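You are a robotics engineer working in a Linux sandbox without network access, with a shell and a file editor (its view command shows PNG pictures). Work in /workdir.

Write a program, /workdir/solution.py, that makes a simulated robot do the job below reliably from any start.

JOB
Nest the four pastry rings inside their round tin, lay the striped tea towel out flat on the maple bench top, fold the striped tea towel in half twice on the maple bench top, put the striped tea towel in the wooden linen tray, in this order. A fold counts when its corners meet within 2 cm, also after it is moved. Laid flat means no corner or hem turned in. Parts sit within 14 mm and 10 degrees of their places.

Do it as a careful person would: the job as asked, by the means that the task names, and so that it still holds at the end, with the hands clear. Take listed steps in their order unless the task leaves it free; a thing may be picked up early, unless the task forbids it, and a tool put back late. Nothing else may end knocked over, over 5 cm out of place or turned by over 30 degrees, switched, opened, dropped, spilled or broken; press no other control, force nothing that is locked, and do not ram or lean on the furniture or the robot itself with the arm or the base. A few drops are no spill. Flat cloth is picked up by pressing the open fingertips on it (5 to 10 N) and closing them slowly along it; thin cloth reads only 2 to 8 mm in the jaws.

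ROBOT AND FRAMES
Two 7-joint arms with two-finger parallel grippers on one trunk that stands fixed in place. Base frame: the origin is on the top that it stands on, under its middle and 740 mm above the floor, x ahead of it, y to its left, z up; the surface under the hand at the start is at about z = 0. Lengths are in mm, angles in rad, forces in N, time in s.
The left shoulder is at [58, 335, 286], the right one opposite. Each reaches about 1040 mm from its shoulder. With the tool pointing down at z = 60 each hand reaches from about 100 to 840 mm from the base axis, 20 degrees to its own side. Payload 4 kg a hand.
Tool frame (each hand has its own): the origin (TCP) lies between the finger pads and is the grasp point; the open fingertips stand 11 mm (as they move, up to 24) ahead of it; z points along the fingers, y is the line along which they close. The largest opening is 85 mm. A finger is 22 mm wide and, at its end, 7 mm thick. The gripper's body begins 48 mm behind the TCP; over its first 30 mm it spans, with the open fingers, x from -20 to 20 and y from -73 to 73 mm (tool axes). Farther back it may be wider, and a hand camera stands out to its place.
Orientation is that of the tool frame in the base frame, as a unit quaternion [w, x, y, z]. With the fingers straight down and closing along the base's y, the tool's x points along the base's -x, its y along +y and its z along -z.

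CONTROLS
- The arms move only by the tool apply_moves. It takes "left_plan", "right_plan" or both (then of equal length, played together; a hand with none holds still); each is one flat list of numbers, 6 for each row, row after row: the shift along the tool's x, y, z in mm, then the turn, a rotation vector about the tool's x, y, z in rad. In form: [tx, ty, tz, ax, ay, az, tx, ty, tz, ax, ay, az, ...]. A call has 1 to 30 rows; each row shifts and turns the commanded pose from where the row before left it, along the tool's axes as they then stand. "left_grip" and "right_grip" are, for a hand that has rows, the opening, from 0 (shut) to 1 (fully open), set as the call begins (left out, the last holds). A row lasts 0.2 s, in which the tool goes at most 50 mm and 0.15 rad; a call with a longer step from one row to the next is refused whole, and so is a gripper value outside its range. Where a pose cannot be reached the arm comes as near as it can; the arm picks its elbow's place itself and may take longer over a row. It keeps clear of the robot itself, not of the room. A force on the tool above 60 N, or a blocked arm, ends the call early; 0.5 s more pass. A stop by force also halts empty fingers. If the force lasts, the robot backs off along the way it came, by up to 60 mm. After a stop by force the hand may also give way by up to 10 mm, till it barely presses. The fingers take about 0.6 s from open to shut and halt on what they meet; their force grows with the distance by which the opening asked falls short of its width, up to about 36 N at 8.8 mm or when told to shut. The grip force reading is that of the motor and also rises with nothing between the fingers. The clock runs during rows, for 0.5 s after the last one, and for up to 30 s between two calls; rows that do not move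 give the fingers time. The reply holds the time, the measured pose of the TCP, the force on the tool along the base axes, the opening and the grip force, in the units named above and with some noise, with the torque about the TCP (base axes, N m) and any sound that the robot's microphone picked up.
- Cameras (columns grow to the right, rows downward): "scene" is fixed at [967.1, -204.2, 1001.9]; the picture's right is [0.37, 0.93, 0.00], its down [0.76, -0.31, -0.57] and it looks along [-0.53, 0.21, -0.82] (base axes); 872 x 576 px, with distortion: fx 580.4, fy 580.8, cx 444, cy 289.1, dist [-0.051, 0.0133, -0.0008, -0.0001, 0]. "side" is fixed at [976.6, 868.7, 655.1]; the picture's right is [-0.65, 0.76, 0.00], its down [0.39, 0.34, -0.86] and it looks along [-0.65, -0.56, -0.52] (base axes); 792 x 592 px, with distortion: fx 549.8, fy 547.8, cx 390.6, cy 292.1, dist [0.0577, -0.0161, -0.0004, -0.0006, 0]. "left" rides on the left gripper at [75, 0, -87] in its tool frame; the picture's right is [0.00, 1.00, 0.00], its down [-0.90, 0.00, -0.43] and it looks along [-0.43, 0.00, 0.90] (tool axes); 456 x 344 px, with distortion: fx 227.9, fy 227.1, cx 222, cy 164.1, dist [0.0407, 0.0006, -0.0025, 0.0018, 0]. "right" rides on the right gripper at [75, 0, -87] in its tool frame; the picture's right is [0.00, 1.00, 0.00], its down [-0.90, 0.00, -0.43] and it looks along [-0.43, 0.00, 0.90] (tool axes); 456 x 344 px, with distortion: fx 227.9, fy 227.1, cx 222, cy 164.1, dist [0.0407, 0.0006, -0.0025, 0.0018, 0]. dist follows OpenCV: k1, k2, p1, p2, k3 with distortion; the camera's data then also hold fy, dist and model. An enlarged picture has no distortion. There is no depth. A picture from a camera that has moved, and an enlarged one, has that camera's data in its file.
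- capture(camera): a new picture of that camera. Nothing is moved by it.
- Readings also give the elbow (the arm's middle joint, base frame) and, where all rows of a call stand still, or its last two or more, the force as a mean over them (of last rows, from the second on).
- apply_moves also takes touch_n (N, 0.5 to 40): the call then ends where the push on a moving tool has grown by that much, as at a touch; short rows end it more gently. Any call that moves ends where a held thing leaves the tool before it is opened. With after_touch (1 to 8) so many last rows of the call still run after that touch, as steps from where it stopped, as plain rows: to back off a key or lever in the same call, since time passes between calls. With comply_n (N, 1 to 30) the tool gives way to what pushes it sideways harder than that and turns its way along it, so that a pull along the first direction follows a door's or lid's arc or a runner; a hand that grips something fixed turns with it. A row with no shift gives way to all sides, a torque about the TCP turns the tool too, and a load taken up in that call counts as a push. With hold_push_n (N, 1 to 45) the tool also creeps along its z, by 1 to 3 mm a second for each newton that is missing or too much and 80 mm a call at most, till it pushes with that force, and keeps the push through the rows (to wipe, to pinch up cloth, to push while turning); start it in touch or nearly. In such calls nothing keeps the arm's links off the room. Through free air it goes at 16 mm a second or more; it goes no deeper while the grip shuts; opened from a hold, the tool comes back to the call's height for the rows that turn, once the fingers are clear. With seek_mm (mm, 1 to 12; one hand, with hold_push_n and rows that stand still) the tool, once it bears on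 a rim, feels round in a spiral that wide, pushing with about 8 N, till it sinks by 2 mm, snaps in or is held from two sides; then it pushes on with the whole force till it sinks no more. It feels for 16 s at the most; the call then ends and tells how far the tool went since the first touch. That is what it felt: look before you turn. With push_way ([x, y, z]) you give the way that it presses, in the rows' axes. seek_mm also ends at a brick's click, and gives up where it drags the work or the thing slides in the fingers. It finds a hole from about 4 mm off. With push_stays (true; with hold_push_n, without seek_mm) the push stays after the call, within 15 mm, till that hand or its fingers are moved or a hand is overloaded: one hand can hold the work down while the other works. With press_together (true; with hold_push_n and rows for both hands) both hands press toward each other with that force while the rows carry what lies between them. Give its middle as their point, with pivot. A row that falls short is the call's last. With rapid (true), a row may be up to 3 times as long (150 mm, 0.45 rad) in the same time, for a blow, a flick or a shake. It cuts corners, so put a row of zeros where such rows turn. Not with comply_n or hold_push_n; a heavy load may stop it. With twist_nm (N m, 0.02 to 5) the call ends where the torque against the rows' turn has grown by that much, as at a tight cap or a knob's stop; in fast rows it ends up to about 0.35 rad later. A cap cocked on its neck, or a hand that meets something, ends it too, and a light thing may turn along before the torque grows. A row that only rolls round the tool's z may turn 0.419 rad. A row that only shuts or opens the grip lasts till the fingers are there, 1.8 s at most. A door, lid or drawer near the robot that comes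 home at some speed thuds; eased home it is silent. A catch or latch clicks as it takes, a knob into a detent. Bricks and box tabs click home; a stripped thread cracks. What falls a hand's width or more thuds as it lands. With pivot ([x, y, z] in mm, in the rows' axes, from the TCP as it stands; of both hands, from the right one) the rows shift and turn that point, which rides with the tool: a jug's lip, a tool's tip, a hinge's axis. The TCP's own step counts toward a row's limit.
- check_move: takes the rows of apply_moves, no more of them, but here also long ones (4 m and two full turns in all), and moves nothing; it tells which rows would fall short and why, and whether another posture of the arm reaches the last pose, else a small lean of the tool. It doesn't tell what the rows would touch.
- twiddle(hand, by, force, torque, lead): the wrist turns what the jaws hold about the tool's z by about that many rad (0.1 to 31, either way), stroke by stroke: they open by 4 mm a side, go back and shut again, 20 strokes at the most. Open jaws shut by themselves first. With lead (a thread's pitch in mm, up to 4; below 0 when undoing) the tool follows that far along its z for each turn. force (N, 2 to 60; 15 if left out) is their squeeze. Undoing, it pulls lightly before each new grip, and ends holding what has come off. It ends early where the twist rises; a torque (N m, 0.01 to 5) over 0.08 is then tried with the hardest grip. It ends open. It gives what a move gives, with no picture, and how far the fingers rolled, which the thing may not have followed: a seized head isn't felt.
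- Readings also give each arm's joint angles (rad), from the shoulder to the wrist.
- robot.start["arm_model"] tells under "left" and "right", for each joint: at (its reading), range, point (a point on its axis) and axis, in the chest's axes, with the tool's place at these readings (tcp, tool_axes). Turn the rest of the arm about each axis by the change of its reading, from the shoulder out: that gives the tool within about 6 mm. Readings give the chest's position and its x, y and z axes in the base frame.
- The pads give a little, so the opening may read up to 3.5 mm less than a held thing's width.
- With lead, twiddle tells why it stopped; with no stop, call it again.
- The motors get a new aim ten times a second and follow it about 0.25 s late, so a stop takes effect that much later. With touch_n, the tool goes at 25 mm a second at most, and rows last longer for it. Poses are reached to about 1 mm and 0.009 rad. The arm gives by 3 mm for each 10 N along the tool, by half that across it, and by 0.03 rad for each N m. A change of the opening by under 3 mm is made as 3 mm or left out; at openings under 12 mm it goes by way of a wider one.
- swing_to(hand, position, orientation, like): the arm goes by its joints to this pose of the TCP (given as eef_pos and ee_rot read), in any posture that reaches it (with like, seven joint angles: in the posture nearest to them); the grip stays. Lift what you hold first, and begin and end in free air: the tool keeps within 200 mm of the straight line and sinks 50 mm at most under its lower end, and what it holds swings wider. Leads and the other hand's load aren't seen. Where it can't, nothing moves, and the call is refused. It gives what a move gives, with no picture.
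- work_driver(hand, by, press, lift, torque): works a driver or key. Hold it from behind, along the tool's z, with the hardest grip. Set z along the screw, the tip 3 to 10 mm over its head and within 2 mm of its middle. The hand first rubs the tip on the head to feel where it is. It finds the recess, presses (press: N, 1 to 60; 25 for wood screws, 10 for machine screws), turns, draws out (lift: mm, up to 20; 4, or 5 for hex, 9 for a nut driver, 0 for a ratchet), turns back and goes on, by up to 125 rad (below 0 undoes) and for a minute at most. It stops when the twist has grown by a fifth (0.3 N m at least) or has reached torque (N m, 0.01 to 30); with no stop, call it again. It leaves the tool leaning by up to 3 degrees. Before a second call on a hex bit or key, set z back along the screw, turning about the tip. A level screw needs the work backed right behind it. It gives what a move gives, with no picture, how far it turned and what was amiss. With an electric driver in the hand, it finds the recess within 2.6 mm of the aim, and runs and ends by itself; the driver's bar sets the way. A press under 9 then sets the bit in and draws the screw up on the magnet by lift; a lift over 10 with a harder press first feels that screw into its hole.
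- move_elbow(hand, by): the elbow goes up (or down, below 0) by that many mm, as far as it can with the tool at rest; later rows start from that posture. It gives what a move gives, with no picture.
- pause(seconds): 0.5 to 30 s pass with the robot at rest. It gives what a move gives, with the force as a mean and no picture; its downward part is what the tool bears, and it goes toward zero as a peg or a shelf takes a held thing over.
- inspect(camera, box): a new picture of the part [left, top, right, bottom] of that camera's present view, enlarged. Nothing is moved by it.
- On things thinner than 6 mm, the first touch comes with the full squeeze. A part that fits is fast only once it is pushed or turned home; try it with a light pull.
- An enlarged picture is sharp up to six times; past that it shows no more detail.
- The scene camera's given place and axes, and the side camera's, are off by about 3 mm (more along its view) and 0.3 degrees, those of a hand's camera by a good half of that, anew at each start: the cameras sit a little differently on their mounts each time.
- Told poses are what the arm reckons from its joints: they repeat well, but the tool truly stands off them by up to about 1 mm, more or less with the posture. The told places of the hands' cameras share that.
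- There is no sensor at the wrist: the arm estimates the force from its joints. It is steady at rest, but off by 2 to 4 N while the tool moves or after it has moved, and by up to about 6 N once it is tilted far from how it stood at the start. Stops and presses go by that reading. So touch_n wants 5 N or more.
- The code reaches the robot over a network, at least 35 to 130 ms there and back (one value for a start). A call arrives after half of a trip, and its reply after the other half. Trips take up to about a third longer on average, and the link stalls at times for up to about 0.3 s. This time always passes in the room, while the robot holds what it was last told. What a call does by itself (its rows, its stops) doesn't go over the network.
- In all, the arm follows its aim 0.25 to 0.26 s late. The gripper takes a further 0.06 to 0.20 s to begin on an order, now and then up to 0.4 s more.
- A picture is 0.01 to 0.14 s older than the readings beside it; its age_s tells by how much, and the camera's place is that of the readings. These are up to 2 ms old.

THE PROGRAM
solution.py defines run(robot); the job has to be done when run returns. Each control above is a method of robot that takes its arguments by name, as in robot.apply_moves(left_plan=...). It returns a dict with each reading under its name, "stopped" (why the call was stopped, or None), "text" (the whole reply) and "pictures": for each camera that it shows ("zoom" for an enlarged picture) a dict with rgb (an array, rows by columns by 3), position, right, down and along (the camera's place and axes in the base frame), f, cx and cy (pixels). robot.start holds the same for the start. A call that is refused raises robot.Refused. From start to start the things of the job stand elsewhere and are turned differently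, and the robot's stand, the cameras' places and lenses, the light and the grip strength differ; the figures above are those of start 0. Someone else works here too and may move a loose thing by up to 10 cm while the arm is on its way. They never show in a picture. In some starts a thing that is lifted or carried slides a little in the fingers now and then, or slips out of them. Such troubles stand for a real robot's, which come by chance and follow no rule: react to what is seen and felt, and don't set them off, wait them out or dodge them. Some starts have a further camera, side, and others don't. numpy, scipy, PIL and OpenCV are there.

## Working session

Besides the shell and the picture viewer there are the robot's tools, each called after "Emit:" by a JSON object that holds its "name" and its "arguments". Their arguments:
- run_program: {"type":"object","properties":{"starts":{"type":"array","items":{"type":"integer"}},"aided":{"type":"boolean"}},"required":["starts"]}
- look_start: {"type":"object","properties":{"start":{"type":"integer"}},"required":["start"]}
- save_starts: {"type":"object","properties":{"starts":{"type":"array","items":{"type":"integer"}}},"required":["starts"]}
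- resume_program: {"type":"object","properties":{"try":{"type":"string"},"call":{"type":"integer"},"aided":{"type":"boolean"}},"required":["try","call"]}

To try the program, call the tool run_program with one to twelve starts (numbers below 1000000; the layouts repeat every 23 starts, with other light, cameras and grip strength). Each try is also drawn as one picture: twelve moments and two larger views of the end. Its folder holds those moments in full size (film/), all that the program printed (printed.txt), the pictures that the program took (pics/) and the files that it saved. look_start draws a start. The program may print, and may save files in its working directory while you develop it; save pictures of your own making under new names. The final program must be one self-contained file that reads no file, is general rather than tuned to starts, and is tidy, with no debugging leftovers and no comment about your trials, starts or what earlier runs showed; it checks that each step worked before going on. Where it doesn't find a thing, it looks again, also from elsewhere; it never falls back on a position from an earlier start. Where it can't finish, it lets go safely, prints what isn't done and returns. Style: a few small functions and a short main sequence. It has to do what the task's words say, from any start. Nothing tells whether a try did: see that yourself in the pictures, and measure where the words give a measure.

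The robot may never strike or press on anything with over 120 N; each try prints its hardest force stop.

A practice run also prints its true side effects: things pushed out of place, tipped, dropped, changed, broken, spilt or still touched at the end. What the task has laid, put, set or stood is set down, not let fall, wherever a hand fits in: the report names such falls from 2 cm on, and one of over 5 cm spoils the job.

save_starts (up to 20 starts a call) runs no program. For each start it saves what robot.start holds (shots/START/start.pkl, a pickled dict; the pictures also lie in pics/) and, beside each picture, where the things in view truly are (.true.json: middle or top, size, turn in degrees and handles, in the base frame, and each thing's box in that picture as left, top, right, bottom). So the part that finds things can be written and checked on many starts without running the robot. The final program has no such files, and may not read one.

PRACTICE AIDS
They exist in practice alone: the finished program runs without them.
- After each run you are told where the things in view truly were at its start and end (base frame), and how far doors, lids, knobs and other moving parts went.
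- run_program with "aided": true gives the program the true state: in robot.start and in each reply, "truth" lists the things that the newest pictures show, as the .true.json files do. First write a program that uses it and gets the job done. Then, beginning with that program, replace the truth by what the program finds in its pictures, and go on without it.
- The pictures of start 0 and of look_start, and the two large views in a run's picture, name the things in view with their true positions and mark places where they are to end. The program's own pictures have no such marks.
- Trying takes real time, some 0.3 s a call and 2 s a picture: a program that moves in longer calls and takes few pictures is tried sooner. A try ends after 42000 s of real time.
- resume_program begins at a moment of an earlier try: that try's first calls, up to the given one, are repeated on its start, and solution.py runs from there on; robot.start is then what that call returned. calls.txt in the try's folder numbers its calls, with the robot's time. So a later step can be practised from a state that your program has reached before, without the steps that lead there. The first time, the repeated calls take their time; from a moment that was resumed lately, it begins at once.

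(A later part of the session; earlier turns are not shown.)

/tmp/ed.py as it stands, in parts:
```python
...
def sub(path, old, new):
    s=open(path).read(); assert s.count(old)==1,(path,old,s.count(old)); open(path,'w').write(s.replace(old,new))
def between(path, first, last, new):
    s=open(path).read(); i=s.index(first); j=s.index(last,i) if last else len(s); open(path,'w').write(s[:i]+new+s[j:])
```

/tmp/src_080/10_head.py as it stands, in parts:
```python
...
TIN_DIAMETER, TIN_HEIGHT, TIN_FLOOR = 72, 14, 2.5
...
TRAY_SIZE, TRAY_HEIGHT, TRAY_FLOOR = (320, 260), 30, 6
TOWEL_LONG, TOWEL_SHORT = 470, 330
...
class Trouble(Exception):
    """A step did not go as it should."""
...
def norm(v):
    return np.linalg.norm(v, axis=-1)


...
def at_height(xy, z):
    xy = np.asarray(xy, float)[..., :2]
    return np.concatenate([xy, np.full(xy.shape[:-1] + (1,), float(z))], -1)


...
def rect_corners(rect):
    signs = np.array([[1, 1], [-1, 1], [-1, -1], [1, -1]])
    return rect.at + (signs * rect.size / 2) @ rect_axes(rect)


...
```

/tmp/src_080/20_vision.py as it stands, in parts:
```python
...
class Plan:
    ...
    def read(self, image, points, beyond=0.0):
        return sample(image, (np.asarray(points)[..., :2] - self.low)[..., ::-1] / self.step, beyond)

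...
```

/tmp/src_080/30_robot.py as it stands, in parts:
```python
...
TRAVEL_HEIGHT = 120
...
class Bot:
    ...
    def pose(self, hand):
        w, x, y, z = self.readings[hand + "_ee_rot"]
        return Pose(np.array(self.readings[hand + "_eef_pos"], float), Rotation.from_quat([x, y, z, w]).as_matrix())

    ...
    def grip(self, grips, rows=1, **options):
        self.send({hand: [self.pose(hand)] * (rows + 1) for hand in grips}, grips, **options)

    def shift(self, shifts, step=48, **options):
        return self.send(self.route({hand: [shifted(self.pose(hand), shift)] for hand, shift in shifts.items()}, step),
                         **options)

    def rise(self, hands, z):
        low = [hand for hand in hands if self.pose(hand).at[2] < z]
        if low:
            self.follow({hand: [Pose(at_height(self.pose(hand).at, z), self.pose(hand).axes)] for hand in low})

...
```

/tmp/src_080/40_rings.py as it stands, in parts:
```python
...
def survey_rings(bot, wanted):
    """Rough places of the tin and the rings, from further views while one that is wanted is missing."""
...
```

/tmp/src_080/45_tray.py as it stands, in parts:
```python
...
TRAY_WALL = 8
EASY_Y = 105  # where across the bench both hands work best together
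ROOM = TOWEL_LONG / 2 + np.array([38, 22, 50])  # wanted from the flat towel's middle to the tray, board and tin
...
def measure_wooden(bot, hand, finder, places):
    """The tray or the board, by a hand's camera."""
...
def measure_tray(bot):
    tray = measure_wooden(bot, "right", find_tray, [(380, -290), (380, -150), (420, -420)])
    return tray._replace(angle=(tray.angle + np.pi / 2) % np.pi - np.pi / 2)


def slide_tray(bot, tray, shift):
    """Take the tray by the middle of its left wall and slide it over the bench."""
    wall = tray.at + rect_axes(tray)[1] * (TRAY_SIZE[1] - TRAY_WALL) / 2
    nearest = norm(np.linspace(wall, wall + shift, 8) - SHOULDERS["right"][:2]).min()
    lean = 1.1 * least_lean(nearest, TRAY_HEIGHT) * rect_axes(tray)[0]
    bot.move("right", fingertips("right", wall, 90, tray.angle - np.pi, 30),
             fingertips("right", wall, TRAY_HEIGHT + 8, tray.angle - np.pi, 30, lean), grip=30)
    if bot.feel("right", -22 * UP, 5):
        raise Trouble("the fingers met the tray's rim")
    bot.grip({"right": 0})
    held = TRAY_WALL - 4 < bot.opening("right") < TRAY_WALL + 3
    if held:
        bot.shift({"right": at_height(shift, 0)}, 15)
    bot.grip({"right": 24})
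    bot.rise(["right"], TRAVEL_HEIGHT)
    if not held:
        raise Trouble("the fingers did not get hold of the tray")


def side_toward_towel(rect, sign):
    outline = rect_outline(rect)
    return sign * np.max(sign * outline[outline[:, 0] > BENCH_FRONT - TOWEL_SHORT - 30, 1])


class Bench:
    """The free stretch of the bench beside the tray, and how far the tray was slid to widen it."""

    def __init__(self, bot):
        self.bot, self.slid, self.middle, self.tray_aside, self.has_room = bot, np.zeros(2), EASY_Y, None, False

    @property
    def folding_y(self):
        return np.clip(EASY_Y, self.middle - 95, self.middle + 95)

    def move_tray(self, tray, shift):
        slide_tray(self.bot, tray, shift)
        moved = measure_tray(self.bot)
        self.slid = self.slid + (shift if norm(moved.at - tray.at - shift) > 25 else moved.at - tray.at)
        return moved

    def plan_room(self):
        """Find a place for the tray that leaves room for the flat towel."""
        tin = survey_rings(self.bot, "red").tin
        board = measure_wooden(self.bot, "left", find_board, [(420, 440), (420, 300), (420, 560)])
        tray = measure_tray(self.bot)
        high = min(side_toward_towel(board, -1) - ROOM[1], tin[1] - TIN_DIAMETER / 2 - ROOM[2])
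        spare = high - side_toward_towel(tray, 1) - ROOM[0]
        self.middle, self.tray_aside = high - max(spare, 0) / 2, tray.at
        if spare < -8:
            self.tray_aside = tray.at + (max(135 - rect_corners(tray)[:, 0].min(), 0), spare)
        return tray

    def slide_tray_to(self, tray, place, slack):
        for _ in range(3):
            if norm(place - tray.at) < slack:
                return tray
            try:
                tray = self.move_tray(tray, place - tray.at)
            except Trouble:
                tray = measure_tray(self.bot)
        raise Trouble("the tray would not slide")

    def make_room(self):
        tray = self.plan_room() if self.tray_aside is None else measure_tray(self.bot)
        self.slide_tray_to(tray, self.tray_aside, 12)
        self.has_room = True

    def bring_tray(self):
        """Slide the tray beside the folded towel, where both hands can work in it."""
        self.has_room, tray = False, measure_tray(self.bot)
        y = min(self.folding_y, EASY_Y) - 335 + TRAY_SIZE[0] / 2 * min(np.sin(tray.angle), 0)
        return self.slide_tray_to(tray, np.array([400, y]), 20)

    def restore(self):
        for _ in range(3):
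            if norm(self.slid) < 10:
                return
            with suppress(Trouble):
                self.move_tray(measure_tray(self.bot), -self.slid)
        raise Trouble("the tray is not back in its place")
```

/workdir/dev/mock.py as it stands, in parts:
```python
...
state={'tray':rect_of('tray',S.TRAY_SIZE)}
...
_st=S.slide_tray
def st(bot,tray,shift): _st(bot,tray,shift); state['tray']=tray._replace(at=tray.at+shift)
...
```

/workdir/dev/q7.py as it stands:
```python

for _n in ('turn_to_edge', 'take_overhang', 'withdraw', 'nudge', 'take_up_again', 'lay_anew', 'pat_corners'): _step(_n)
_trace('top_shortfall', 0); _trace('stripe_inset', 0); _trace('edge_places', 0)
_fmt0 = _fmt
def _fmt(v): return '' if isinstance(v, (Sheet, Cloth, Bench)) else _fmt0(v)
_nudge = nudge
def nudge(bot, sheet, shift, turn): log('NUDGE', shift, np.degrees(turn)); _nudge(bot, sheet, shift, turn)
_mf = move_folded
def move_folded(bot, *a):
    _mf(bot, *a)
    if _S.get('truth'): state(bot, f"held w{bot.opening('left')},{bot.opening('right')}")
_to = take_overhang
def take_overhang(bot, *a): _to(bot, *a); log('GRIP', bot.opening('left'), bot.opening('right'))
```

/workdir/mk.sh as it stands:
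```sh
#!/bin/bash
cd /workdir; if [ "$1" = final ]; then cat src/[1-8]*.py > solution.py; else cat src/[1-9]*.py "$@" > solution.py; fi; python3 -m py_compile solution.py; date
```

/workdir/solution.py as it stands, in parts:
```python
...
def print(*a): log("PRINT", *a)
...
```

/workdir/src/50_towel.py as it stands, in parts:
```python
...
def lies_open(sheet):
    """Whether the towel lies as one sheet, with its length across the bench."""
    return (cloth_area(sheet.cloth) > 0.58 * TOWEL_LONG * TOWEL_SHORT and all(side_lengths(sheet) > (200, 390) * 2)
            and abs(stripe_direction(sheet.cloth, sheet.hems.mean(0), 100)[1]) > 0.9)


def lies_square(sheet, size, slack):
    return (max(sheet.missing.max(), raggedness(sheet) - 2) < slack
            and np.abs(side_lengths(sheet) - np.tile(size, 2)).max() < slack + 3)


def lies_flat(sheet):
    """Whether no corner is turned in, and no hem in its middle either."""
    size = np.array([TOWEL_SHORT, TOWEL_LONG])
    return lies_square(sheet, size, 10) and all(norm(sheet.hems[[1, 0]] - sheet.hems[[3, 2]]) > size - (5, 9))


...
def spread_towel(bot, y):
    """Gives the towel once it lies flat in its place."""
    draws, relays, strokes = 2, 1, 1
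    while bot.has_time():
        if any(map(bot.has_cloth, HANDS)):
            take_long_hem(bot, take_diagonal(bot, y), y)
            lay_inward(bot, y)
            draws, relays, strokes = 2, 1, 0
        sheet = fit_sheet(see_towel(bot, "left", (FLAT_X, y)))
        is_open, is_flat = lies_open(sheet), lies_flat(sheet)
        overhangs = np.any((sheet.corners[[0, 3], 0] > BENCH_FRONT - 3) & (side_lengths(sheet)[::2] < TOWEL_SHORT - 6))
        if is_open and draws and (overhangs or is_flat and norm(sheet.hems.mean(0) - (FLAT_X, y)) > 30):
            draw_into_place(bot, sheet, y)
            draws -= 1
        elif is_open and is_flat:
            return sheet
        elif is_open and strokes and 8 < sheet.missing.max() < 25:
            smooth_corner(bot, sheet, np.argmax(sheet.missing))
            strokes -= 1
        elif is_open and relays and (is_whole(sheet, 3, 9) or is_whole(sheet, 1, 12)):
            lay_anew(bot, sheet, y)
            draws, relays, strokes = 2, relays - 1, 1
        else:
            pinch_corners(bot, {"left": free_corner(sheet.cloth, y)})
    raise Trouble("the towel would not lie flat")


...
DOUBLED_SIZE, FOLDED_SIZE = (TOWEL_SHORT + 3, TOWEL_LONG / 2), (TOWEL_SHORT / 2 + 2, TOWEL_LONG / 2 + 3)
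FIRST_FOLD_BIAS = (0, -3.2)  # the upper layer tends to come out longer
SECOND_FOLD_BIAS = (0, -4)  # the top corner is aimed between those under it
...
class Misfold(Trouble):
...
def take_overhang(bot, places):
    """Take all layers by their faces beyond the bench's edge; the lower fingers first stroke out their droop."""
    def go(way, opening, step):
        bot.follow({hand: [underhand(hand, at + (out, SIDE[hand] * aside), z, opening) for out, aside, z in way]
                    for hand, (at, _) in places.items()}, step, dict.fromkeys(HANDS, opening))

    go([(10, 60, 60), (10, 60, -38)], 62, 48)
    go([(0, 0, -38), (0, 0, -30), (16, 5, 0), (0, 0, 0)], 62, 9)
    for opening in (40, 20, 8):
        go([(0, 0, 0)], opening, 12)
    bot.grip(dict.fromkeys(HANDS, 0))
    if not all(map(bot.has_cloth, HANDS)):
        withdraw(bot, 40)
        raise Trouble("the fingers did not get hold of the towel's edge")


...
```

```bash
cd /workdir; cat > /tmp/e81.py <<'E'
exec(open('/tmp/ed.py').read())
T='src/50_towel.py'
sub(T,'FIRST_FOLD_BIAS = (0, -3.2)','FIRST_FOLD_BIAS = (0, -4.4)')
sub(T,'''def lies_flat(sheet):
    """Whether no corner is turned in, and no hem in its middle either."""
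    size = np.array([TOWEL_SHORT, TOWEL_LONG])
    return lies_square(sheet, size, 10) and all(norm(sheet.hems[[1, 0]] - sheet.hems[[3, 2]]) > size - (5, 9))
''','''def lies_flat(sheet, slack):
    """Whether no corner is turned in, and no hem in its middle either."""
    size = np.array([TOWEL_SHORT, TOWEL_LONG])
    return lies_square(sheet, size, slack) and all(norm(sheet.hems[[1, 0]] - sheet.hems[[3, 2]]) > size - (5, 9))
''')
sub(T,'''        is_open, is_flat = lies_open(sheet), lies_flat(sheet)
''','''        is_open, is_flat = lies_open(sheet), lies_flat(sheet, 10)
''')
sub(T,'''        elif is_open and is_flat:
            return sheet
        elif is_open and strokes''','''        elif is_open and lies_flat(sheet, 8.5):
            return sheet
        elif is_open and strokes''')
sub(T,'''            draws, relays, strokes = 2, relays - 1, 1
        else:''','''            draws, relays, strokes = 2, relays - 1, 2
        elif is_open and is_flat:
            return sheet
        else:''')
sub(T,'''    """Gives the towel once it lies flat in its place."""''','''    """Gives the towel once it lies flat in its place; the worse it lies, the more thorough the remedy."""''')
sub(T,'''    for opening in (40, 20, 8):
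        go([(0, 0, 0)], opening, 12)
''','''    with suppress(Trouble):  # cloth that stirs between the closing fingers can end the move early
        for opening in (40, 20, 8):
            go([(0, 0, 0)], opening, 12)
''')
B='src/45_tray.py'
s=open(B).read()
s=s[:s.index('class Bench:')]+'''class Bench:
    """The free stretch of the bench beside the tray, and the places that the tray is slid between."""

    def __init__(self, bot):
        self.bot, self.middle, self.has_room = bot, EASY_Y, False
        self.tray_home = self.tray_aside = self.tray_left_at = None

    @property
    def folding_y(self):
        return np.clip(EASY_Y, self.middle - 95, self.middle + 95)

    def see_tray(self):
        """The tray; where someone else has moved it, its home moves along."""
        tray = measure_tray(self.bot)
        if self.tray_home is None:
            self.tray_home = tray.at
        elif norm(tray.at - self.tray_left_at) > 25:
            self.tray_home = self.tray_home + tray.at - self.tray_left_at
        self.tray_left_at = tray.at
        return tray

    def plan_room(self):
        """Find a place for the tray that leaves room for the flat towel."""
        tin = survey_rings(self.bot, "red").tin
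        board = measure_wooden(self.bot, "left", find_board, [(420, 440), (420, 300), (420, 560)])
        tray = self.see_tray()
        high = min(side_toward_towel(board, -1) - ROOM[1], tin[1] - TIN_DIAMETER / 2 - ROOM[2])
        spare = high - side_toward_towel(tray, 1) - ROOM[0]
        self.middle, self.tray_aside = high - max(spare, 0) / 2, tray.at
        if spare < -8:
            self.tray_aside = tray.at + (max(135 - rect_corners(tray)[:, 0].min(), 0), spare)
        return tray

    def slide_tray_to(self, tray, place, slack):
        for _ in range(4):
            if norm(place - tray.at) < slack:
                return tray
            with suppress(Trouble):
                slide_tray(self.bot, tray, place - tray.at)
                self.tray_left_at = place
            tray = self.see_tray()
        raise Trouble("the tray would not slide")

    def make_room(self):
        tray = self.plan_room() if self.tray_aside is None else self.see_tray()
        self.slide_tray_to(tray, self.tray_aside, 12)
        self.has_room = True

    def bring_tray(self):
        """Slide the tray beside the folded towel, where both hands can work in it."""
        self.has_room, tray = False, self.see_tray()
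        y = min(self.folding_y, EASY_Y) - 335 + TRAY_SIZE[0] / 2 * min(np.sin(tray.angle), 0)
        return self.slide_tray_to(tray, np.array([400, y]), 20)

    def restore(self):
        if self.tray_home is not None:
            tray = self.see_tray()
            self.slide_tray_to(tray, self.tray_home, 10)

'''
open(B,'w').write(s)
E
python3 /tmp/e81.py; diff -r src /tmp/src_080 | head -150; grep -n 'slid\b\|move_tray\|lies_flat' dev/*.py src/90_debug.py | head -20
```

```text
diff -r src/45_tray.py /tmp/src_080/45_tray.py
59c59
<     """The free stretch of the bench beside the tray, and the places that the tray is slid between."""
---
>     """The free stretch of the bench beside the tray, and how far the tray was slid to widen it."""
62,63c62
<         self.bot, self.middle, self.has_room = bot, EASY_Y, False
<         self.tray_home = self.tray_aside = self.tray_left_at = None
---
>         self.bot, self.slid, self.middle, self.tray_aside, self.has_room = bot, np.zeros(2), EASY_Y, None, False
69,77c68,72
<     def see_tray(self):
<         """The tray; where someone else has moved it, its home moves along."""
<         tray = measure_tray(self.bot)
<         if self.tray_home is None:
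<             self.tray_home = tray.at
<         elif norm(tray.at - self.tray_left_at) > 25:
<             self.tray_home = self.tray_home + tray.at - self.tray_left_at
<         self.tray_left_at = tray.at
<         return tray
---
>     def move_tray(self, tray, shift):
>         slide_tray(self.bot, tray, shift)
>         moved = measure_tray(self.bot)
>         self.slid = self.slid + (shift if norm(moved.at - tray.at - shift) > 25 else moved.at - tray.at)
>         return moved
83c78
<         tray = self.see_tray()
---
>         tray = measure_tray(self.bot)
92c87
<         for _ in range(4):
---
>         for _ in range(3):
95,98c90,93
<             with suppress(Trouble):
<                 slide_tray(self.bot, tray, place - tray.at)
<                 self.tray_left_at = place
<             tray = self.see_tray()
---
>             try:
>                 tray = self.move_tray(tray, place - tray.at)
>             except Trouble:
>                 tray = measure_tray(self.bot)
102c97
<         tray = self.plan_room() if self.tray_aside is None else self.see_tray()
---
>         tray = self.plan_room() if self.tray_aside is None else measure_tray(self.bot)
108c103
<         self.has_room, tray = False, self.see_tray()
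---
>         self.has_room, tray = False, measure_tray(self.bot)
113,115c108,114
<         if self.tray_home is not None:
<             tray = self.see_tray()
<             self.slide_tray_to(tray, self.tray_home, 10)
---
>         for _ in range(3):
>             if norm(self.slid) < 10:
>                 return
>             with suppress(Trouble):
>                 self.move_tray(measure_tray(self.bot), -self.slid)
>         raise Trouble("the tray is not back in its place")
> 
diff -r src/50_towel.py /tmp/src_080/50_towel.py
264c264
< def lies_flat(sheet, slack):
---
> def lies_flat(sheet):
267c267
<     return lies_square(sheet, size, slack) and all(norm(sheet.hems[[1, 0]] - sheet.hems[[3, 2]]) > size - (5, 9))
---
>     return lies_square(sheet, size, 10) and all(norm(sheet.hems[[1, 0]] - sheet.hems[[3, 2]]) > size - (5, 9))
286c286
<     """Gives the towel once it lies flat in its place; the worse it lies, the more thorough the remedy."""
---
>     """Gives the towel once it lies flat in its place."""
294c294
<         is_open, is_flat = lies_open(sheet), lies_flat(sheet, 10)
---
>         is_open, is_flat = lies_open(sheet), lies_flat(sheet)
299c299
<         elif is_open and lies_flat(sheet, 8.5):
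---
>         elif is_open and is_flat:
306,308c306
<             draws, relays, strokes = 2, relays - 1, 2
<         elif is_open and is_flat:
<             return sheet
---
>             draws, relays, strokes = 2, relays - 1, 1
317c315
< FIRST_FOLD_BIAS = (0, -4.4)  # the upper layer tends to come out longer
---
> FIRST_FOLD_BIAS = (0, -3.2)  # the upper layer tends to come out longer
407,409c405,406
<     with suppress(Trouble):  # cloth that stirs between the closing fingers can end the move early
<         for opening in (40, 20, 8):
<             go([(0, 0, 0)], opening, 12)
---
>     for opening in (40, 20, 8):
>         go([(0, 0, 0)], opening, 12)
dev/flatq.py:14:            print(d[-12:],n,re.findall(r'open \S+ top \S+',Ls[i-1]),f'area {cloth_area(s.cloth)/470/330:.3f} mid {norm(s.hems[1]-s.hems[3]):.0f} {norm(s.hems[0]-s.hems[2]):.0f} {lies_flat(s)} rag {raggedness(s):.1f} in near {dev[0]:.1f} far {dev[1]:.1f}', re.findall(r'pairs \S+',nxt[0]) if nxt else '', 'REJ' if any('first fold' in m for m in Ls[i:i+12]) else '')
```

```bash
cd /workdir; cat > /tmp/e82.py <<'E'
exec(open('/tmp/ed.py').read())
B='src/45_tray.py'
sub(B,'''    """Take the tray by the middle of its left wall and slide it over the bench."""''','''    """Take the tray by the middle of its left wall and slide it over the bench; gives how far the hand took it."""''')
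sub(B,'''    held = TRAY_WALL - 4 < bot.opening("right") < TRAY_WALL + 3
    if held:
        bot.shift({"right": at_height(shift, 0)}, 15)
    bot.grip({"right": 24})
    bot.rise(["right"], TRAVEL_HEIGHT)
    if not held:
        raise Trouble("the fingers did not get hold of the tray")
''','''    start = bot.pose("right").at
    if TRAY_WALL - 4 < bot.opening("right") < TRAY_WALL + 3:
        bot.shift({"right": at_height(shift, 0)}, 15)
    travel = bot.pose("right").at - start
    bot.grip({"right": 24})
    bot.rise(["right"], TRAVEL_HEIGHT)
    return travel[:2]
''')
sub(B,'''                slide_tray(self.bot, tray, place - tray.at)
                self.tray_left_at = place
''','''                self.tray_left_at = tray.at + slide_tray(self.bot, tray, place - tray.at)
''')
E
python3 /tmp/e82.py; sed -n 28,125p src/45_tray.py; ./mk.sh dev/xlib.py dev/hooks.py dev/q7.py; grep -n 'def _step' -A12 dev/hooks.py; TIN=450 timeout 500 python3 dev/mock.py 17 | tail -25
```

```text
def measure_tray(bot):
    tray = measure_wooden(bot, "right", find_tray, [(380, -290), (380, -150), (420, -420)])
    return tray._replace(angle=(tray.angle + np.pi / 2) % np.pi - np.pi / 2)


def slide_tray(bot, tray, shift):
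    """Take the tray by the middle of its left wall and slide it over the bench; gives how far the hand took it."""
    wall = tray.at + rect_axes(tray)[1] * (TRAY_SIZE[1] - TRAY_WALL) / 2
    nearest = norm(np.linspace(wall, wall + shift, 8) - SHOULDERS["right"][:2]).min()
    lean = 1.1 * least_lean(nearest, TRAY_HEIGHT) * rect_axes(tray)[0]
    bot.move("right", fingertips("right", wall, 90, tray.angle - np.pi, 30),
             fingertips("right", wall, TRAY_HEIGHT + 8, tray.angle - np.pi, 30, lean), grip=30)
    if bot.feel("right", -22 * UP, 5):
        raise Trouble("the fingers met the tray's rim")
    bot.grip({"right": 0})
    start = bot.pose("right").at
    if TRAY_WALL - 4 < bot.opening("right") < TRAY_WALL + 3:
        bot.shift({"right": at_height(shift, 0)}, 15)
    travel = bot.pose("right").at - start
    bot.grip({"right": 24})
    bot.rise(["right"], TRAVEL_HEIGHT)
    return travel[:2]


def side_toward_towel(rect, sign):
    outline = rect_outline(rect)
    return sign * np.max(sign * outline[outline[:, 0] > BENCH_FRONT - TOWEL_SHORT - 30, 1])


class Bench:
    """The free stretch of the bench beside the tray, and the places that the tray is slid between."""

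    def __init__(self, bot):
        self.bot, self.middle, self.has_room = bot, EASY_Y, False
        self.tray_home = self.tray_aside = self.tray_left_at = None

    @property
    def folding_y(self):
        return np.clip(EASY_Y, self.middle - 95, self.middle + 95)

    def see_tray(self):
        """The tray; where someone else has moved it, its home moves along."""
        tray = measure_tray(self.bot)
        if self.tray_home is None:
            self.tray_home = tray.at
        elif norm(tray.at - self.tray_left_at) > 25:
            self.tray_home = self.tray_home + tray.at - self.tray_left_at
        self.tray_left_at = tray.at
        return tray

    def plan_room(self):
        """Find a place for the tray that leaves room for the flat towel."""
        tin = survey_rings(self.bot, "red").tin
        board = measure_wooden(self.bot, "left", find_board, [(420, 440), (420, 300), (420, 560)])
        tray = self.see_tray()
        high = min(side_toward_towel(board, -1) - ROOM[1], tin[1] - TIN_DIAMETER / 2 - ROOM[2])
        spare = high - side_toward_towel(tray, 1) - ROOM[0]
        self.middle, self.tray_aside = high - max(spare, 0) / 2, tray.at
        if spare < -8:
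            self.tray_aside = tray.at + (max(135 - rect_corners(tray)[:, 0].min(), 0), spare)
        return tray

    def slide_tray_to(self, tray, place, slack):
        for _ in range(4):
            if norm(place - tray.at) < slack:
                return tray
            with suppress(Trouble):
                self.tray_left_at = tray.at + slide_tray(self.bot, tray, place - tray.at)
            tray = self.see_tray()
        raise Trouble("the tray would not slide")

    def make_room(self):
        tray = self.plan_room() if self.tray_aside is None else self.see_tray()
        self.slide_tray_to(tray, self.tray_aside, 12)
        self.has_room = True

    def bring_tray(self):
        """Slide the tray beside the folded towel, where both hands can work in it."""
        self.has_room, tray = False, self.see_tray()
        y = min(self.folding_y, EASY_Y) - 335 + TRAY_SIZE[0] / 2 * min(np.sin(tray.angle), 0)
        return self.slide_tray_to(tray, np.array([400, y]), 20)

    def restore(self):
        if self.tray_home is not None:
            tray = self.see_tray()
            self.slide_tray_to(tray, self.tray_home, 10)

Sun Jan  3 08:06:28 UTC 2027
17:def _step(name):
18-    f = globals()[name]
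19-    def g(*a, **k):
20-        log('STEP', name + (str(a[2]) if name == 'smooth_corner' else a[1][0].upper() if name == 'trail' else '')); r = f(*a, **k)
21-        if name == 'stretch': log('span', r)
22-        if name == 'spread_towel': log('STAGE flat')
23-        if name == 'nest_rings': log('STAGE room')
24-        if name == 'lay_in_tray': log('STAGE tray', [o['centre'] for o in _S.get('truth', []) if 'centre' in o and ('towel' in o['name'] or 'tray' in o['name'])])
25-        return r
26-    globals()[name] = g
27-for _n in ('nest_rings', 'spread_towel', 'trail', 'take_long_hem', 'lay_inward', 'lay_outward', 'draw_into_place', 'smooth_corner', 'fold_across', 'fold_along', 'move_folded', 'slide_tray', 'slide_cloth', 'stretch', 'set_cloth_down', 'lay_in_tray'): _step(_n)
28-_trace('measure_wooden', lambda a: 'linen tray' if a[1] == 'right' else 'drying')
TypeError: unsupported operand type(s) for +: 'float' and 'NoneType'
  File "/workdir/solution.py", line 1833, in run 
  File "/workdir/solution.py", line 1768, in run 
  File "/workdir/solution.py", line 1759, in attempt 
  File "/workdir/solution.py", line 1770, in <lambda> 
  File "/workdir/solution.py", line 1746, in put_towel_away 
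  File "/workdir/solution.py", line 1210, in bring_tray 
  File "/workdir/solution.py", line 1197, in slide_tray_to 
TypeError: unsupported operand type(s) for +: 'float' and 'NoneType' 
```

```bash
cd /workdir; cat src/40_rings.py
```

```text
# ---------------------------------------------------------------- the rings

RingScene = namedtuple("RingScene", "tin rings towel board")

RING_ZONE = Rect(np.array([400.0, 410.0]), 0, (400, 600))
RING_VIEWS = [((420, 480), -np.pi), ((400, 280), -np.pi), ((380, 420), -np.pi / 2)]
RING_GRIP_DEPTH = 12
LEVEL = 0.14  # a round thing that seems to lean less than this stands level


def ring_pictures(bot):
    """Pictures of the rings' side of the bench, each from somewhere else."""
    outline = at_height(rect_outline(RING_ZONE), 20)
    bot.park(["left"])
    yield bot.look("scene", outline)
    for middle, yaw in RING_VIEWS:
        bot.move("left", view_pose(at_height(middle, 20), 450, yaw))
        yield bot.look("left", outline)


def survey_rings(bot, wanted):
    """Rough places of the tin and the rings, from further views while one that is wanted is missing."""
    tin, board, rings, towel = None, None, {}, np.zeros((0, 2))
    for picture in ring_pictures(bot):
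        plan = Plan([picture], *rect_corners(RING_ZONE)[[2, 0]], 20, 1.5)
        tin = find_tin(plan) if tin is None else tin
        board = board or find_board([picture])
        cloth = towel_mask(plan, tin)
        towel = np.concatenate([towel, plan.points[::3, ::3][cloth[::3, ::3]]])
        seen = {colour: find_ring(plan, colour, cloth) for colour in RINGS}
        rings = {**{colour: at for colour, at in seen.items() if at is not None}, **rings}
        if tin is not None and board and wanted in rings:
            return RingScene(tin, rings, towel, board)
    raise Trouble(f"the tin, the board or the {wanted} ring is nowhere to be seen")


def aligned(scene, tin):
    """The survey, shifted so that its tin lies where a close look has found it."""
    shift = tin.at[:2] - scene.tin
    if norm(shift) > 35:
        raise Trouble("the tin is not where it was")
    return RingScene(scene.tin + shift, {colour: at + shift for colour, at in scene.rings.items()},
                     scene.towel + shift, scene.board._replace(at=scene.board.at + shift))


def obstacles(scene, without):
    """Points on all that a hand must keep clear of."""
    points = [at_height(scene.towel, z) for z in (5, 20)]
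    things = {"tin": (scene.tin, TIN_DIAMETER, (24,)), **{c: (at, RINGS[c], (24, 38)) for c, at in scene.rings.items()}}
    for name, (at, diameter, heights) in things.items():
        if name != without:
            points += [circle(at_height(at, z), UP, diameter / 2, 36) for z in heights]
    return np.concatenate(points)


def top_grasp(top, axis, diameter, yaw, depth=RING_GRIP_DEPTH):
    """The pose that takes a round thing across its upper end."""
    return Pose(top + axis * (tip_length(diameter) - depth), turn_onto(UP, axis) @ downward(yaw))


def best_yaw(top, axis, diameter, avoid):
    """The yaw that leaves the open fingers most room."""
    middle, opening = easy_yaw("left", top), min(diameter + 18, MAX_OPENING)
    return max(middle + np.linspace(-np.pi / 2, np.pi / 2, 25), key=lambda yaw: min(
        clearance(top_grasp(top, axis, diameter, yaw), opening, avoid), 25) - abs(yaw - middle))


def two_views(bot, at, yaw, opening, finder):
    """Close pictures of a thing, from straight above and from where the hand stands over it, and its rough place."""
    axes, pictures = downward(yaw), []
    for back, z, radius in ((55, TRAVEL_HEIGHT + 40, 75), (0, TRAVEL_HEIGHT, 55)):
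        bot.move("left", Pose(at_height(at, z) - back * axes[:, 0], axes), grip=opening, rest=1)
        pictures.append(bot.look("left", ball(at_height(at, 22), radius)))
        at = finder(Plan(pictures, at - 70, at + 70, 22, 1.0))
        if at is None:
            raise Trouble("a thing is not where it was")
    return pictures, at


def measure_tin(bot, scene):
    """The tin, and how many rings, from the smallest on, stand in it."""
    pictures, at = two_views(bot, scene.tin, easy_yaw("left", scene.tin), MAX_OPENING, find_tin)
    heights = (BOARD_HEIGHT + TIN_HEIGHT, TIN_HEIGHT)
    if outside_by(scene.board, scene.tin) > TIN_DIAMETER / 4:
        heights = heights[::-1]
    for tin in filter(None, (fit_level_tin(pictures[0], at_height(at, z)) for z in heights)):
        nested = len(list(takewhile(lambda colour: ring_in_tin(pictures, tin, colour), RINGS)))
        if nested:
            return tin, nested
    tin = fit_tin(pictures, Round(at_height(at, 22), UP))
    if tin is None:
        raise Trouble("the tin's rim is not clearly seen")
    if tilt(tin.axis) < LEVEL:
        tin = Round(at_height(tin.at, min(heights, key=lambda z: abs(z - tin.at[2]))), UP)
    return tin, 0


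def measure_ring(bot, scene, colour):
    """A ring, and the scene with the towel as it is seen from straight above that ring."""
    at = scene.rings[colour]
    yaw = best_yaw(at_height(at, 34), UP, RINGS[colour], obstacles(scene, colour))
    pictures, at = two_views(bot, at, yaw, RINGS[colour] + 18, lambda plan: find_ring(plan, colour, towel_mask(plan)))
    ring = fit_ring(pictures, colour, ring_guesses(at))
    if ring is None:
        raise Trouble(f"the {colour} ring is not clearly seen")
    if tilt(ring.axis) < LEVEL:
        ring = Round(ring_top(ring) - UP * RING_HEIGHT / 2, UP)
    plan = Plan(pictures[:1], at - 80, at + 80, 22, 3.0)
    cloth = towel_mask(plan, scene.tin) & (norm(plan.points - ring.at[:2]) > RINGS[colour] / 2 + 2)
    return ring, scene._replace(towel=plan.points[cloth])


def take(bot, grasp, diameter, lift):
    """Close the left hand on a round thing and lift it; the last stretch in is felt."""
    inward = grasp.axes[:, 2]
    bot.move("left", Pose(at_height(grasp.at - 45 * inward, TRAVEL_HEIGHT), grasp.axes), shifted(grasp, -45 * inward),
             shifted(grasp, -20 * inward), grip=min(diameter + 18, MAX_OPENING))
    if bot.feel("left", grasp.at - bot.pose("left").at, 5) and norm(bot.pose("left").at - grasp.at) > 4:
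        raise Trouble("the fingers met something on the way in")
    bot.grip({"left": diameter - 7})
    bot.move("left", shifted(bot.pose("left"), lift * UP), step=25)
    if not diameter - 5.5 < bot.opening("left") < diameter + 1.5:
        raise Trouble("the fingers did not get hold")


def set_down(bot, drop, diameter):
    """Lower what the left hand holds by about this much, until it stands, and draw the hand away."""
    goal = bot.pose("left").at[2] - drop
    touched = drop > 5 and bot.feel("left", (3 - drop) * UP, 4)
    if touched and bot.pose("left").at[2] > goal + 7:
        bot.move("left", shifted(bot.pose("left"), 12 * UP))
        return False
    if not touched:
        bot.feel("left", (goal - 4 - bot.pose("left").at[2]) * UP, 1.2)
    bot.grip({"left": diameter + 10})
    pose = bot.pose("left")
    bot.move("left", shifted(pose, -25 * pose.axes[:, 2]), shifted(pose, -25 * pose.axes[:, 2] + 40 * UP), step=30)
    return True


def level_tin(bot, scene, tin):
    """Set a tin that hangs off the board's edge a little further onto the board."""
    avoid = obstacles(scene, "tin")
    yaw = best_yaw(tin.at, tin.axis, TIN_DIAMETER, np.concatenate([avoid, board_points(scene.board)]))
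    grasp = top_grasp(tin.at, tin.axis, TIN_DIAMETER, yaw, 8)
    spots = np.concatenate([circle(at_height(tin.at, BOARD_HEIGHT + TIN_HEIGHT), UP, r, 24) for r in (24, 30, 36)])
    spot = max(spots, key=lambda spot: min(
        -outside_by(scene.board, spot), 4 * (norm(avoid[:, :2] - spot[:2]).min() - TIN_DIAMETER / 2),
        4 * clearance(top_grasp(spot, UP, TIN_DIAMETER, yaw, 8), MAX_OPENING, avoid)))
    take(bot, grasp, TIN_DIAMETER, 16)
    bot.move("left", shifted(top_grasp(spot, UP, TIN_DIAMETER, yaw, 8), 10 * UP), step=20)
    if not set_down(bot, 10, TIN_DIAMETER):
        raise Trouble("the tin met something on its way down")


def board_points(board):
    grid = np.array(list(product(*(np.linspace(-side / 2, side / 2, side // 8) for side in board.size))))
    return at_height(board.at + grid @ rect_axes(board), BOARD_HEIGHT)


def slanted_grasp(middle, diameter, yaw, pitch):
    axes = downward(yaw, pitch)
    return Pose(middle - axes[:, 2] * (tip_length(diameter) - 3), axes)


def first_reachable(bot, poses, purpose):
    for pose in poses[:25]:
        rows = as_rows([bot.pose("left")] + between("left", bot.pose("left"), pose, 6))
        if "short" not in bot.robot.check_move(left_plan=rows)["text"]:
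            return pose
    raise Trouble("there is no room to " + purpose)


def free_spots(scene, colour, near):
    """Where the middle of a ring would be on level spots with room around them, the nearest first."""
    radius, others = RINGS[colour] / 2, obstacles(scene, colour)[:, :2]
    spots = sorted((near[:2] + offset for offset in product(range(-160, 161, 20), repeat=2)),
                   key=lambda spot: norm(spot - near[:2]))
    return [at_height(spot, RING_HEIGHT / 2 + BOARD_HEIGHT * (outside_by(scene.board, spot) < 0)) for spot in spots
            if abs(outside_by(scene.board, spot)) > radius + 15 and norm(others - spot).min() > radius + 25
            and 310 < spot[0] < 520 and spot[1] < scene.board.at[1] + 130]


def stand_up(bot, scene, colour, ring):
    """Take a ring that lies on its side across its middle, turn it a quarter turn and stand it on a free spot."""
    diameter, pitch, others = RINGS[colour], 0.6, obstacles(scene, colour)
    avoid = np.concatenate([others, board_points(scene.board)])
    grasps = [slanted_grasp(ring.at, diameter, bearing(side * ring.axis), -pitch) for side in (1, -1)]
    grasp = first_reachable(bot, sorted(grasps, key=lambda pose: -clearance(pose, diameter + 18, avoid)),
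                            f"take the {colour} ring")
    places = [slanted_grasp(spot, diameter, easy_yaw("left", spot) + turn, np.pi / 2 - pitch)
              for spot in free_spots(scene, colour, ring.at)[:30:2] for turn in (0, -0.7, 0.7, -1.4, 1.4)]
    place = first_reachable(bot, [pose for pose in places if clearance(pose, diameter + 10, avoid) > 3
                                  and clearance(pose, diameter + 10, others) > 15], f"stand the {colour} ring up")
    take(bot, grasp, diameter, 44)
    bot.move("left", shifted(place, 42 * UP), shifted(place, 10 * UP), step=30)
    if not set_down(bot, 10, diameter):
        raise Trouble(f"the {colour} ring met something on its way down")


def tin_from_above(bot, tin, colour):
    """With the left camera over the tin: the tin, and what this ring has to go around, as they are now."""
    picture, place = bot.look("left", ball(tin.at, 50)), list(RINGS).index(colour)
    tin = fit_level_tin(picture, tin.at)
    inner = ring_in_tin([picture], tin, list(RINGS)[place - 1]) if tin and place else tin
    if inner is None:
        raise Trouble("the tin is not where it was")
    return tin, inner


def lower_into_tin(bot, colour, in_hand, tin):
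    """Lower the held ring around the smaller ones, draw them with it to the tin's middle and set it down."""
    axes, gap, overlap = downward(easy_yaw("left", tin.at)), 8, 10
    hover = tin.at + (TIN_FLOOR - TIN_HEIGHT + 1.5 * RING_HEIGHT + gap) * UP
    beside = hover - 66 * axes[:, 0]
    bot.move("left", Pose(beside - axes @ in_hand, axes), rest=1)
    tin, inner = tin_from_above(bot, tin, colour)
    held = Round(bot.pose("left").at + axes @ in_hand, UP)
    slid = slid_down(bot.look("left", ball(held.at, RINGS[colour] / 2 + 22)), colour, held)
    above = Pose(at_height(inner.at, hover[2] + slid) - axes @ in_hand, axes)
    bot.move("left", Pose(beside + slid * UP - axes @ in_hand, axes), above, step=30, rest=1)
    bot.move("left", above)
    if not bot.feel("left", -(gap + overlap) * UP, 3):
        bot.move("left", shifted(above, at_height(tin.at - inner.at, -gap - overlap)), step=3)
        if set_down(bot, RING_HEIGHT - overlap, RINGS[colour]):
            return True
    bot.move("left", Pose(at_height(bot.pose("left").at, above.at[2]), axes), step=15)
    return False


def nest_ring(bot, scene, colour, ring, tin):
    """Carry a standing ring to the tin, low, and put it in; if it does not go in, take it to a free spot."""
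    yaw = best_yaw(ring_top(ring), ring.axis, RINGS[colour], obstacles(scene, colour))
    grasp = top_grasp(ring_top(ring), ring.axis, RINGS[colour], yaw)
    in_hand, carry = (ring.at - grasp.at) @ grasp.axes, BOARD_HEIGHT + 1.5 * RING_HEIGHT + 10
    take(bot, grasp, RINGS[colour], carry - ring.at[2])
    try:
        if not any(lower_into_tin(bot, colour, in_hand, tin) for _ in range(2)):
            raise Trouble(f"the {colour} ring does not go down into the tin")
    except Trouble:
        for spot in free_spots(scene, colour, ring.at)[:bot.holds("left")]:
            bot.move("left", Pose(at_height(spot, carry + in_hand[2]), downward(easy_yaw("left", spot))))
        raise


def next_ring_step(bot, count):
    """Level the tin, stand the next ring up or nest it, whichever is due; gives how many rings should be nested."""
    colour = list(RINGS)[min(count, len(RINGS) - 1)]
    scene = survey_rings(bot, colour)
    tin, nested = measure_tin(bot, scene)
    if nested == len(RINGS):
        return None
    if nested != count:
        return nested
    scene = aligned(scene, tin)
    if tilt(tin.axis) > LEVEL:
        level_tin(bot, scene, tin)
        return count
    ring, scene = measure_ring(bot, scene, colour)
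    if tilt(ring.axis) > 0.8:
        stand_up(bot, scene, colour, ring)
        return count
    nest_ring(bot, scene, colour, ring, tin)
    return count + 1


def let_go_of_ring(bot):
    """Set down whatever the left hand holds, and raise it."""
    if bot.holds("left"):
        with suppress(Trouble):
            bot.feel("left", -bot.pose("left").at[2] * UP, 3)
    bot.grip({"left": bot.opening("left") + 12})
    bot.shift({"left": max(TRAVEL_HEIGHT - bot.pose("left").at[2], 0) * UP})


def nest_rings(bot):
    count = 0
    for _ in range(16):
        try:
            count = next_ring_step(bot, count)
        except Trouble as trouble:
            print("Trying again:", trouble)
            let_go_of_ring(bot)
        if count is None:
            return
    raise Trouble("the rings would not all go into the tin")
```

```bash
cd /workdir; grep -n 'slide_tray' dev/mock.py dev/hooks.py dev/xlib.py dev/q7.py src/90_debug.py
```

```text
dev/mock.py:40:_st=S.slide_tray
dev/mock.py:42:S.slide_tray=st
dev/hooks.py:27:for _n in ('nest_rings', 'spread_towel', 'trail', 'take_long_hem', 'lay_inward', 'lay_outward', 'draw_into_place', 'smooth_corner', 'fold_across', 'fold_along', 'move_folded', 'slide_tray', 'slide_cloth', 'stretch', 'set_cloth_down', 'lay_in_tray'): _step(_n)
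```

```bash
cd /workdir; sed -n 36,46p dev/mock.py
```

```text
def rect_of(k,size):
    c,_,y=O[k]; return S.Rect(np.array(c,float),np.radians(y-90),size)
state={'tray':rect_of('tray',S.TRAY_SIZE)}
S.find_tray=lambda p: state['tray']; S.find_board=lambda p: rect_of('board',S.BOARD_SIZE)
_st=S.slide_tray
def st(bot,tray,shift): _st(bot,tray,shift); state['tray']=tray._replace(at=tray.at+shift)
S.slide_tray=st
def cloth(poly,stripe):
    pl=S.Plan([],(110,-620),(S.BENCH_FRONT,560),2,1.5); mask=np.zeros(pl.seen.shape,np.uint8)
    S.cv2.fillPoly(mask,[np.round((np.array(poly,float)-pl.low)/pl.step)[:,::-1].astype(np.int32)],1); mask=mask>0
    pl.masks['blue']=mask&((pl.points@S.across(S.heading(stripe)))%58<20)
```

```bash
cd /workdir; python3 - <<'E'
s=open('dev/mock.py').read()
s=s.replace("def st(bot,tray,shift): _st(bot,tray,shift); state['tray']=tray._replace(at=tray.at+shift)","def st(bot,tray,shift):\n    r=_st(bot,tray,shift); state['tray']=tray._replace(at=tray.at+r); print('slid',r,state['tray'].at); return r")
open('dev/mock.py','w').write(s)
E
for n in 17 3; do TIN=450 timeout 250 python3 dev/mock.py $n | tail -12; done; ./mk.sh final; wc -l solution.py; awk 'length>120' solution.py; python3 -m pyflakes solution.py 2>&1 | head; grep -n 'print(\|open(' solution.py
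```

```text
slid [ 72.         164.05508116] [ 400.         -243.94491884]
slid [ -72.         -164.05508116] [ 328. -408.]
[151|245] MOCK close 136.00 P([395.0, 168.0, 30.0]) P([475.0, 58.0, 30.0]) x46
[189|318] STAGE tray [] 
slid [  0.         -41.60556706] [ 332.         -401.60556706]
slid [ 68.         135.61339836] [ 400.        -265.9921687]
slid [-68.        -94.0078313] [ 332. -360.]
[158|255] MOCK close 136.00 P([395.0, 168.0, 30.0]) P([475.0, 58.0, 30.0]) x46
[196|328] STAGE tray [] 
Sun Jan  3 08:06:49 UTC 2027
1772 solution.py
python3.13: No module named pyflakes
1095:            print("Trying again:", trouble)
1469:def lies_open(sheet):
1510:        is_open, is_flat = lies_open(sheet), lies_flat(sheet, 10)
1751:            print("Beginning again with the towel:", trouble)
1761:            print(f"Not done, because {trouble}:", "; ".join(list(steps)[number:]))
```

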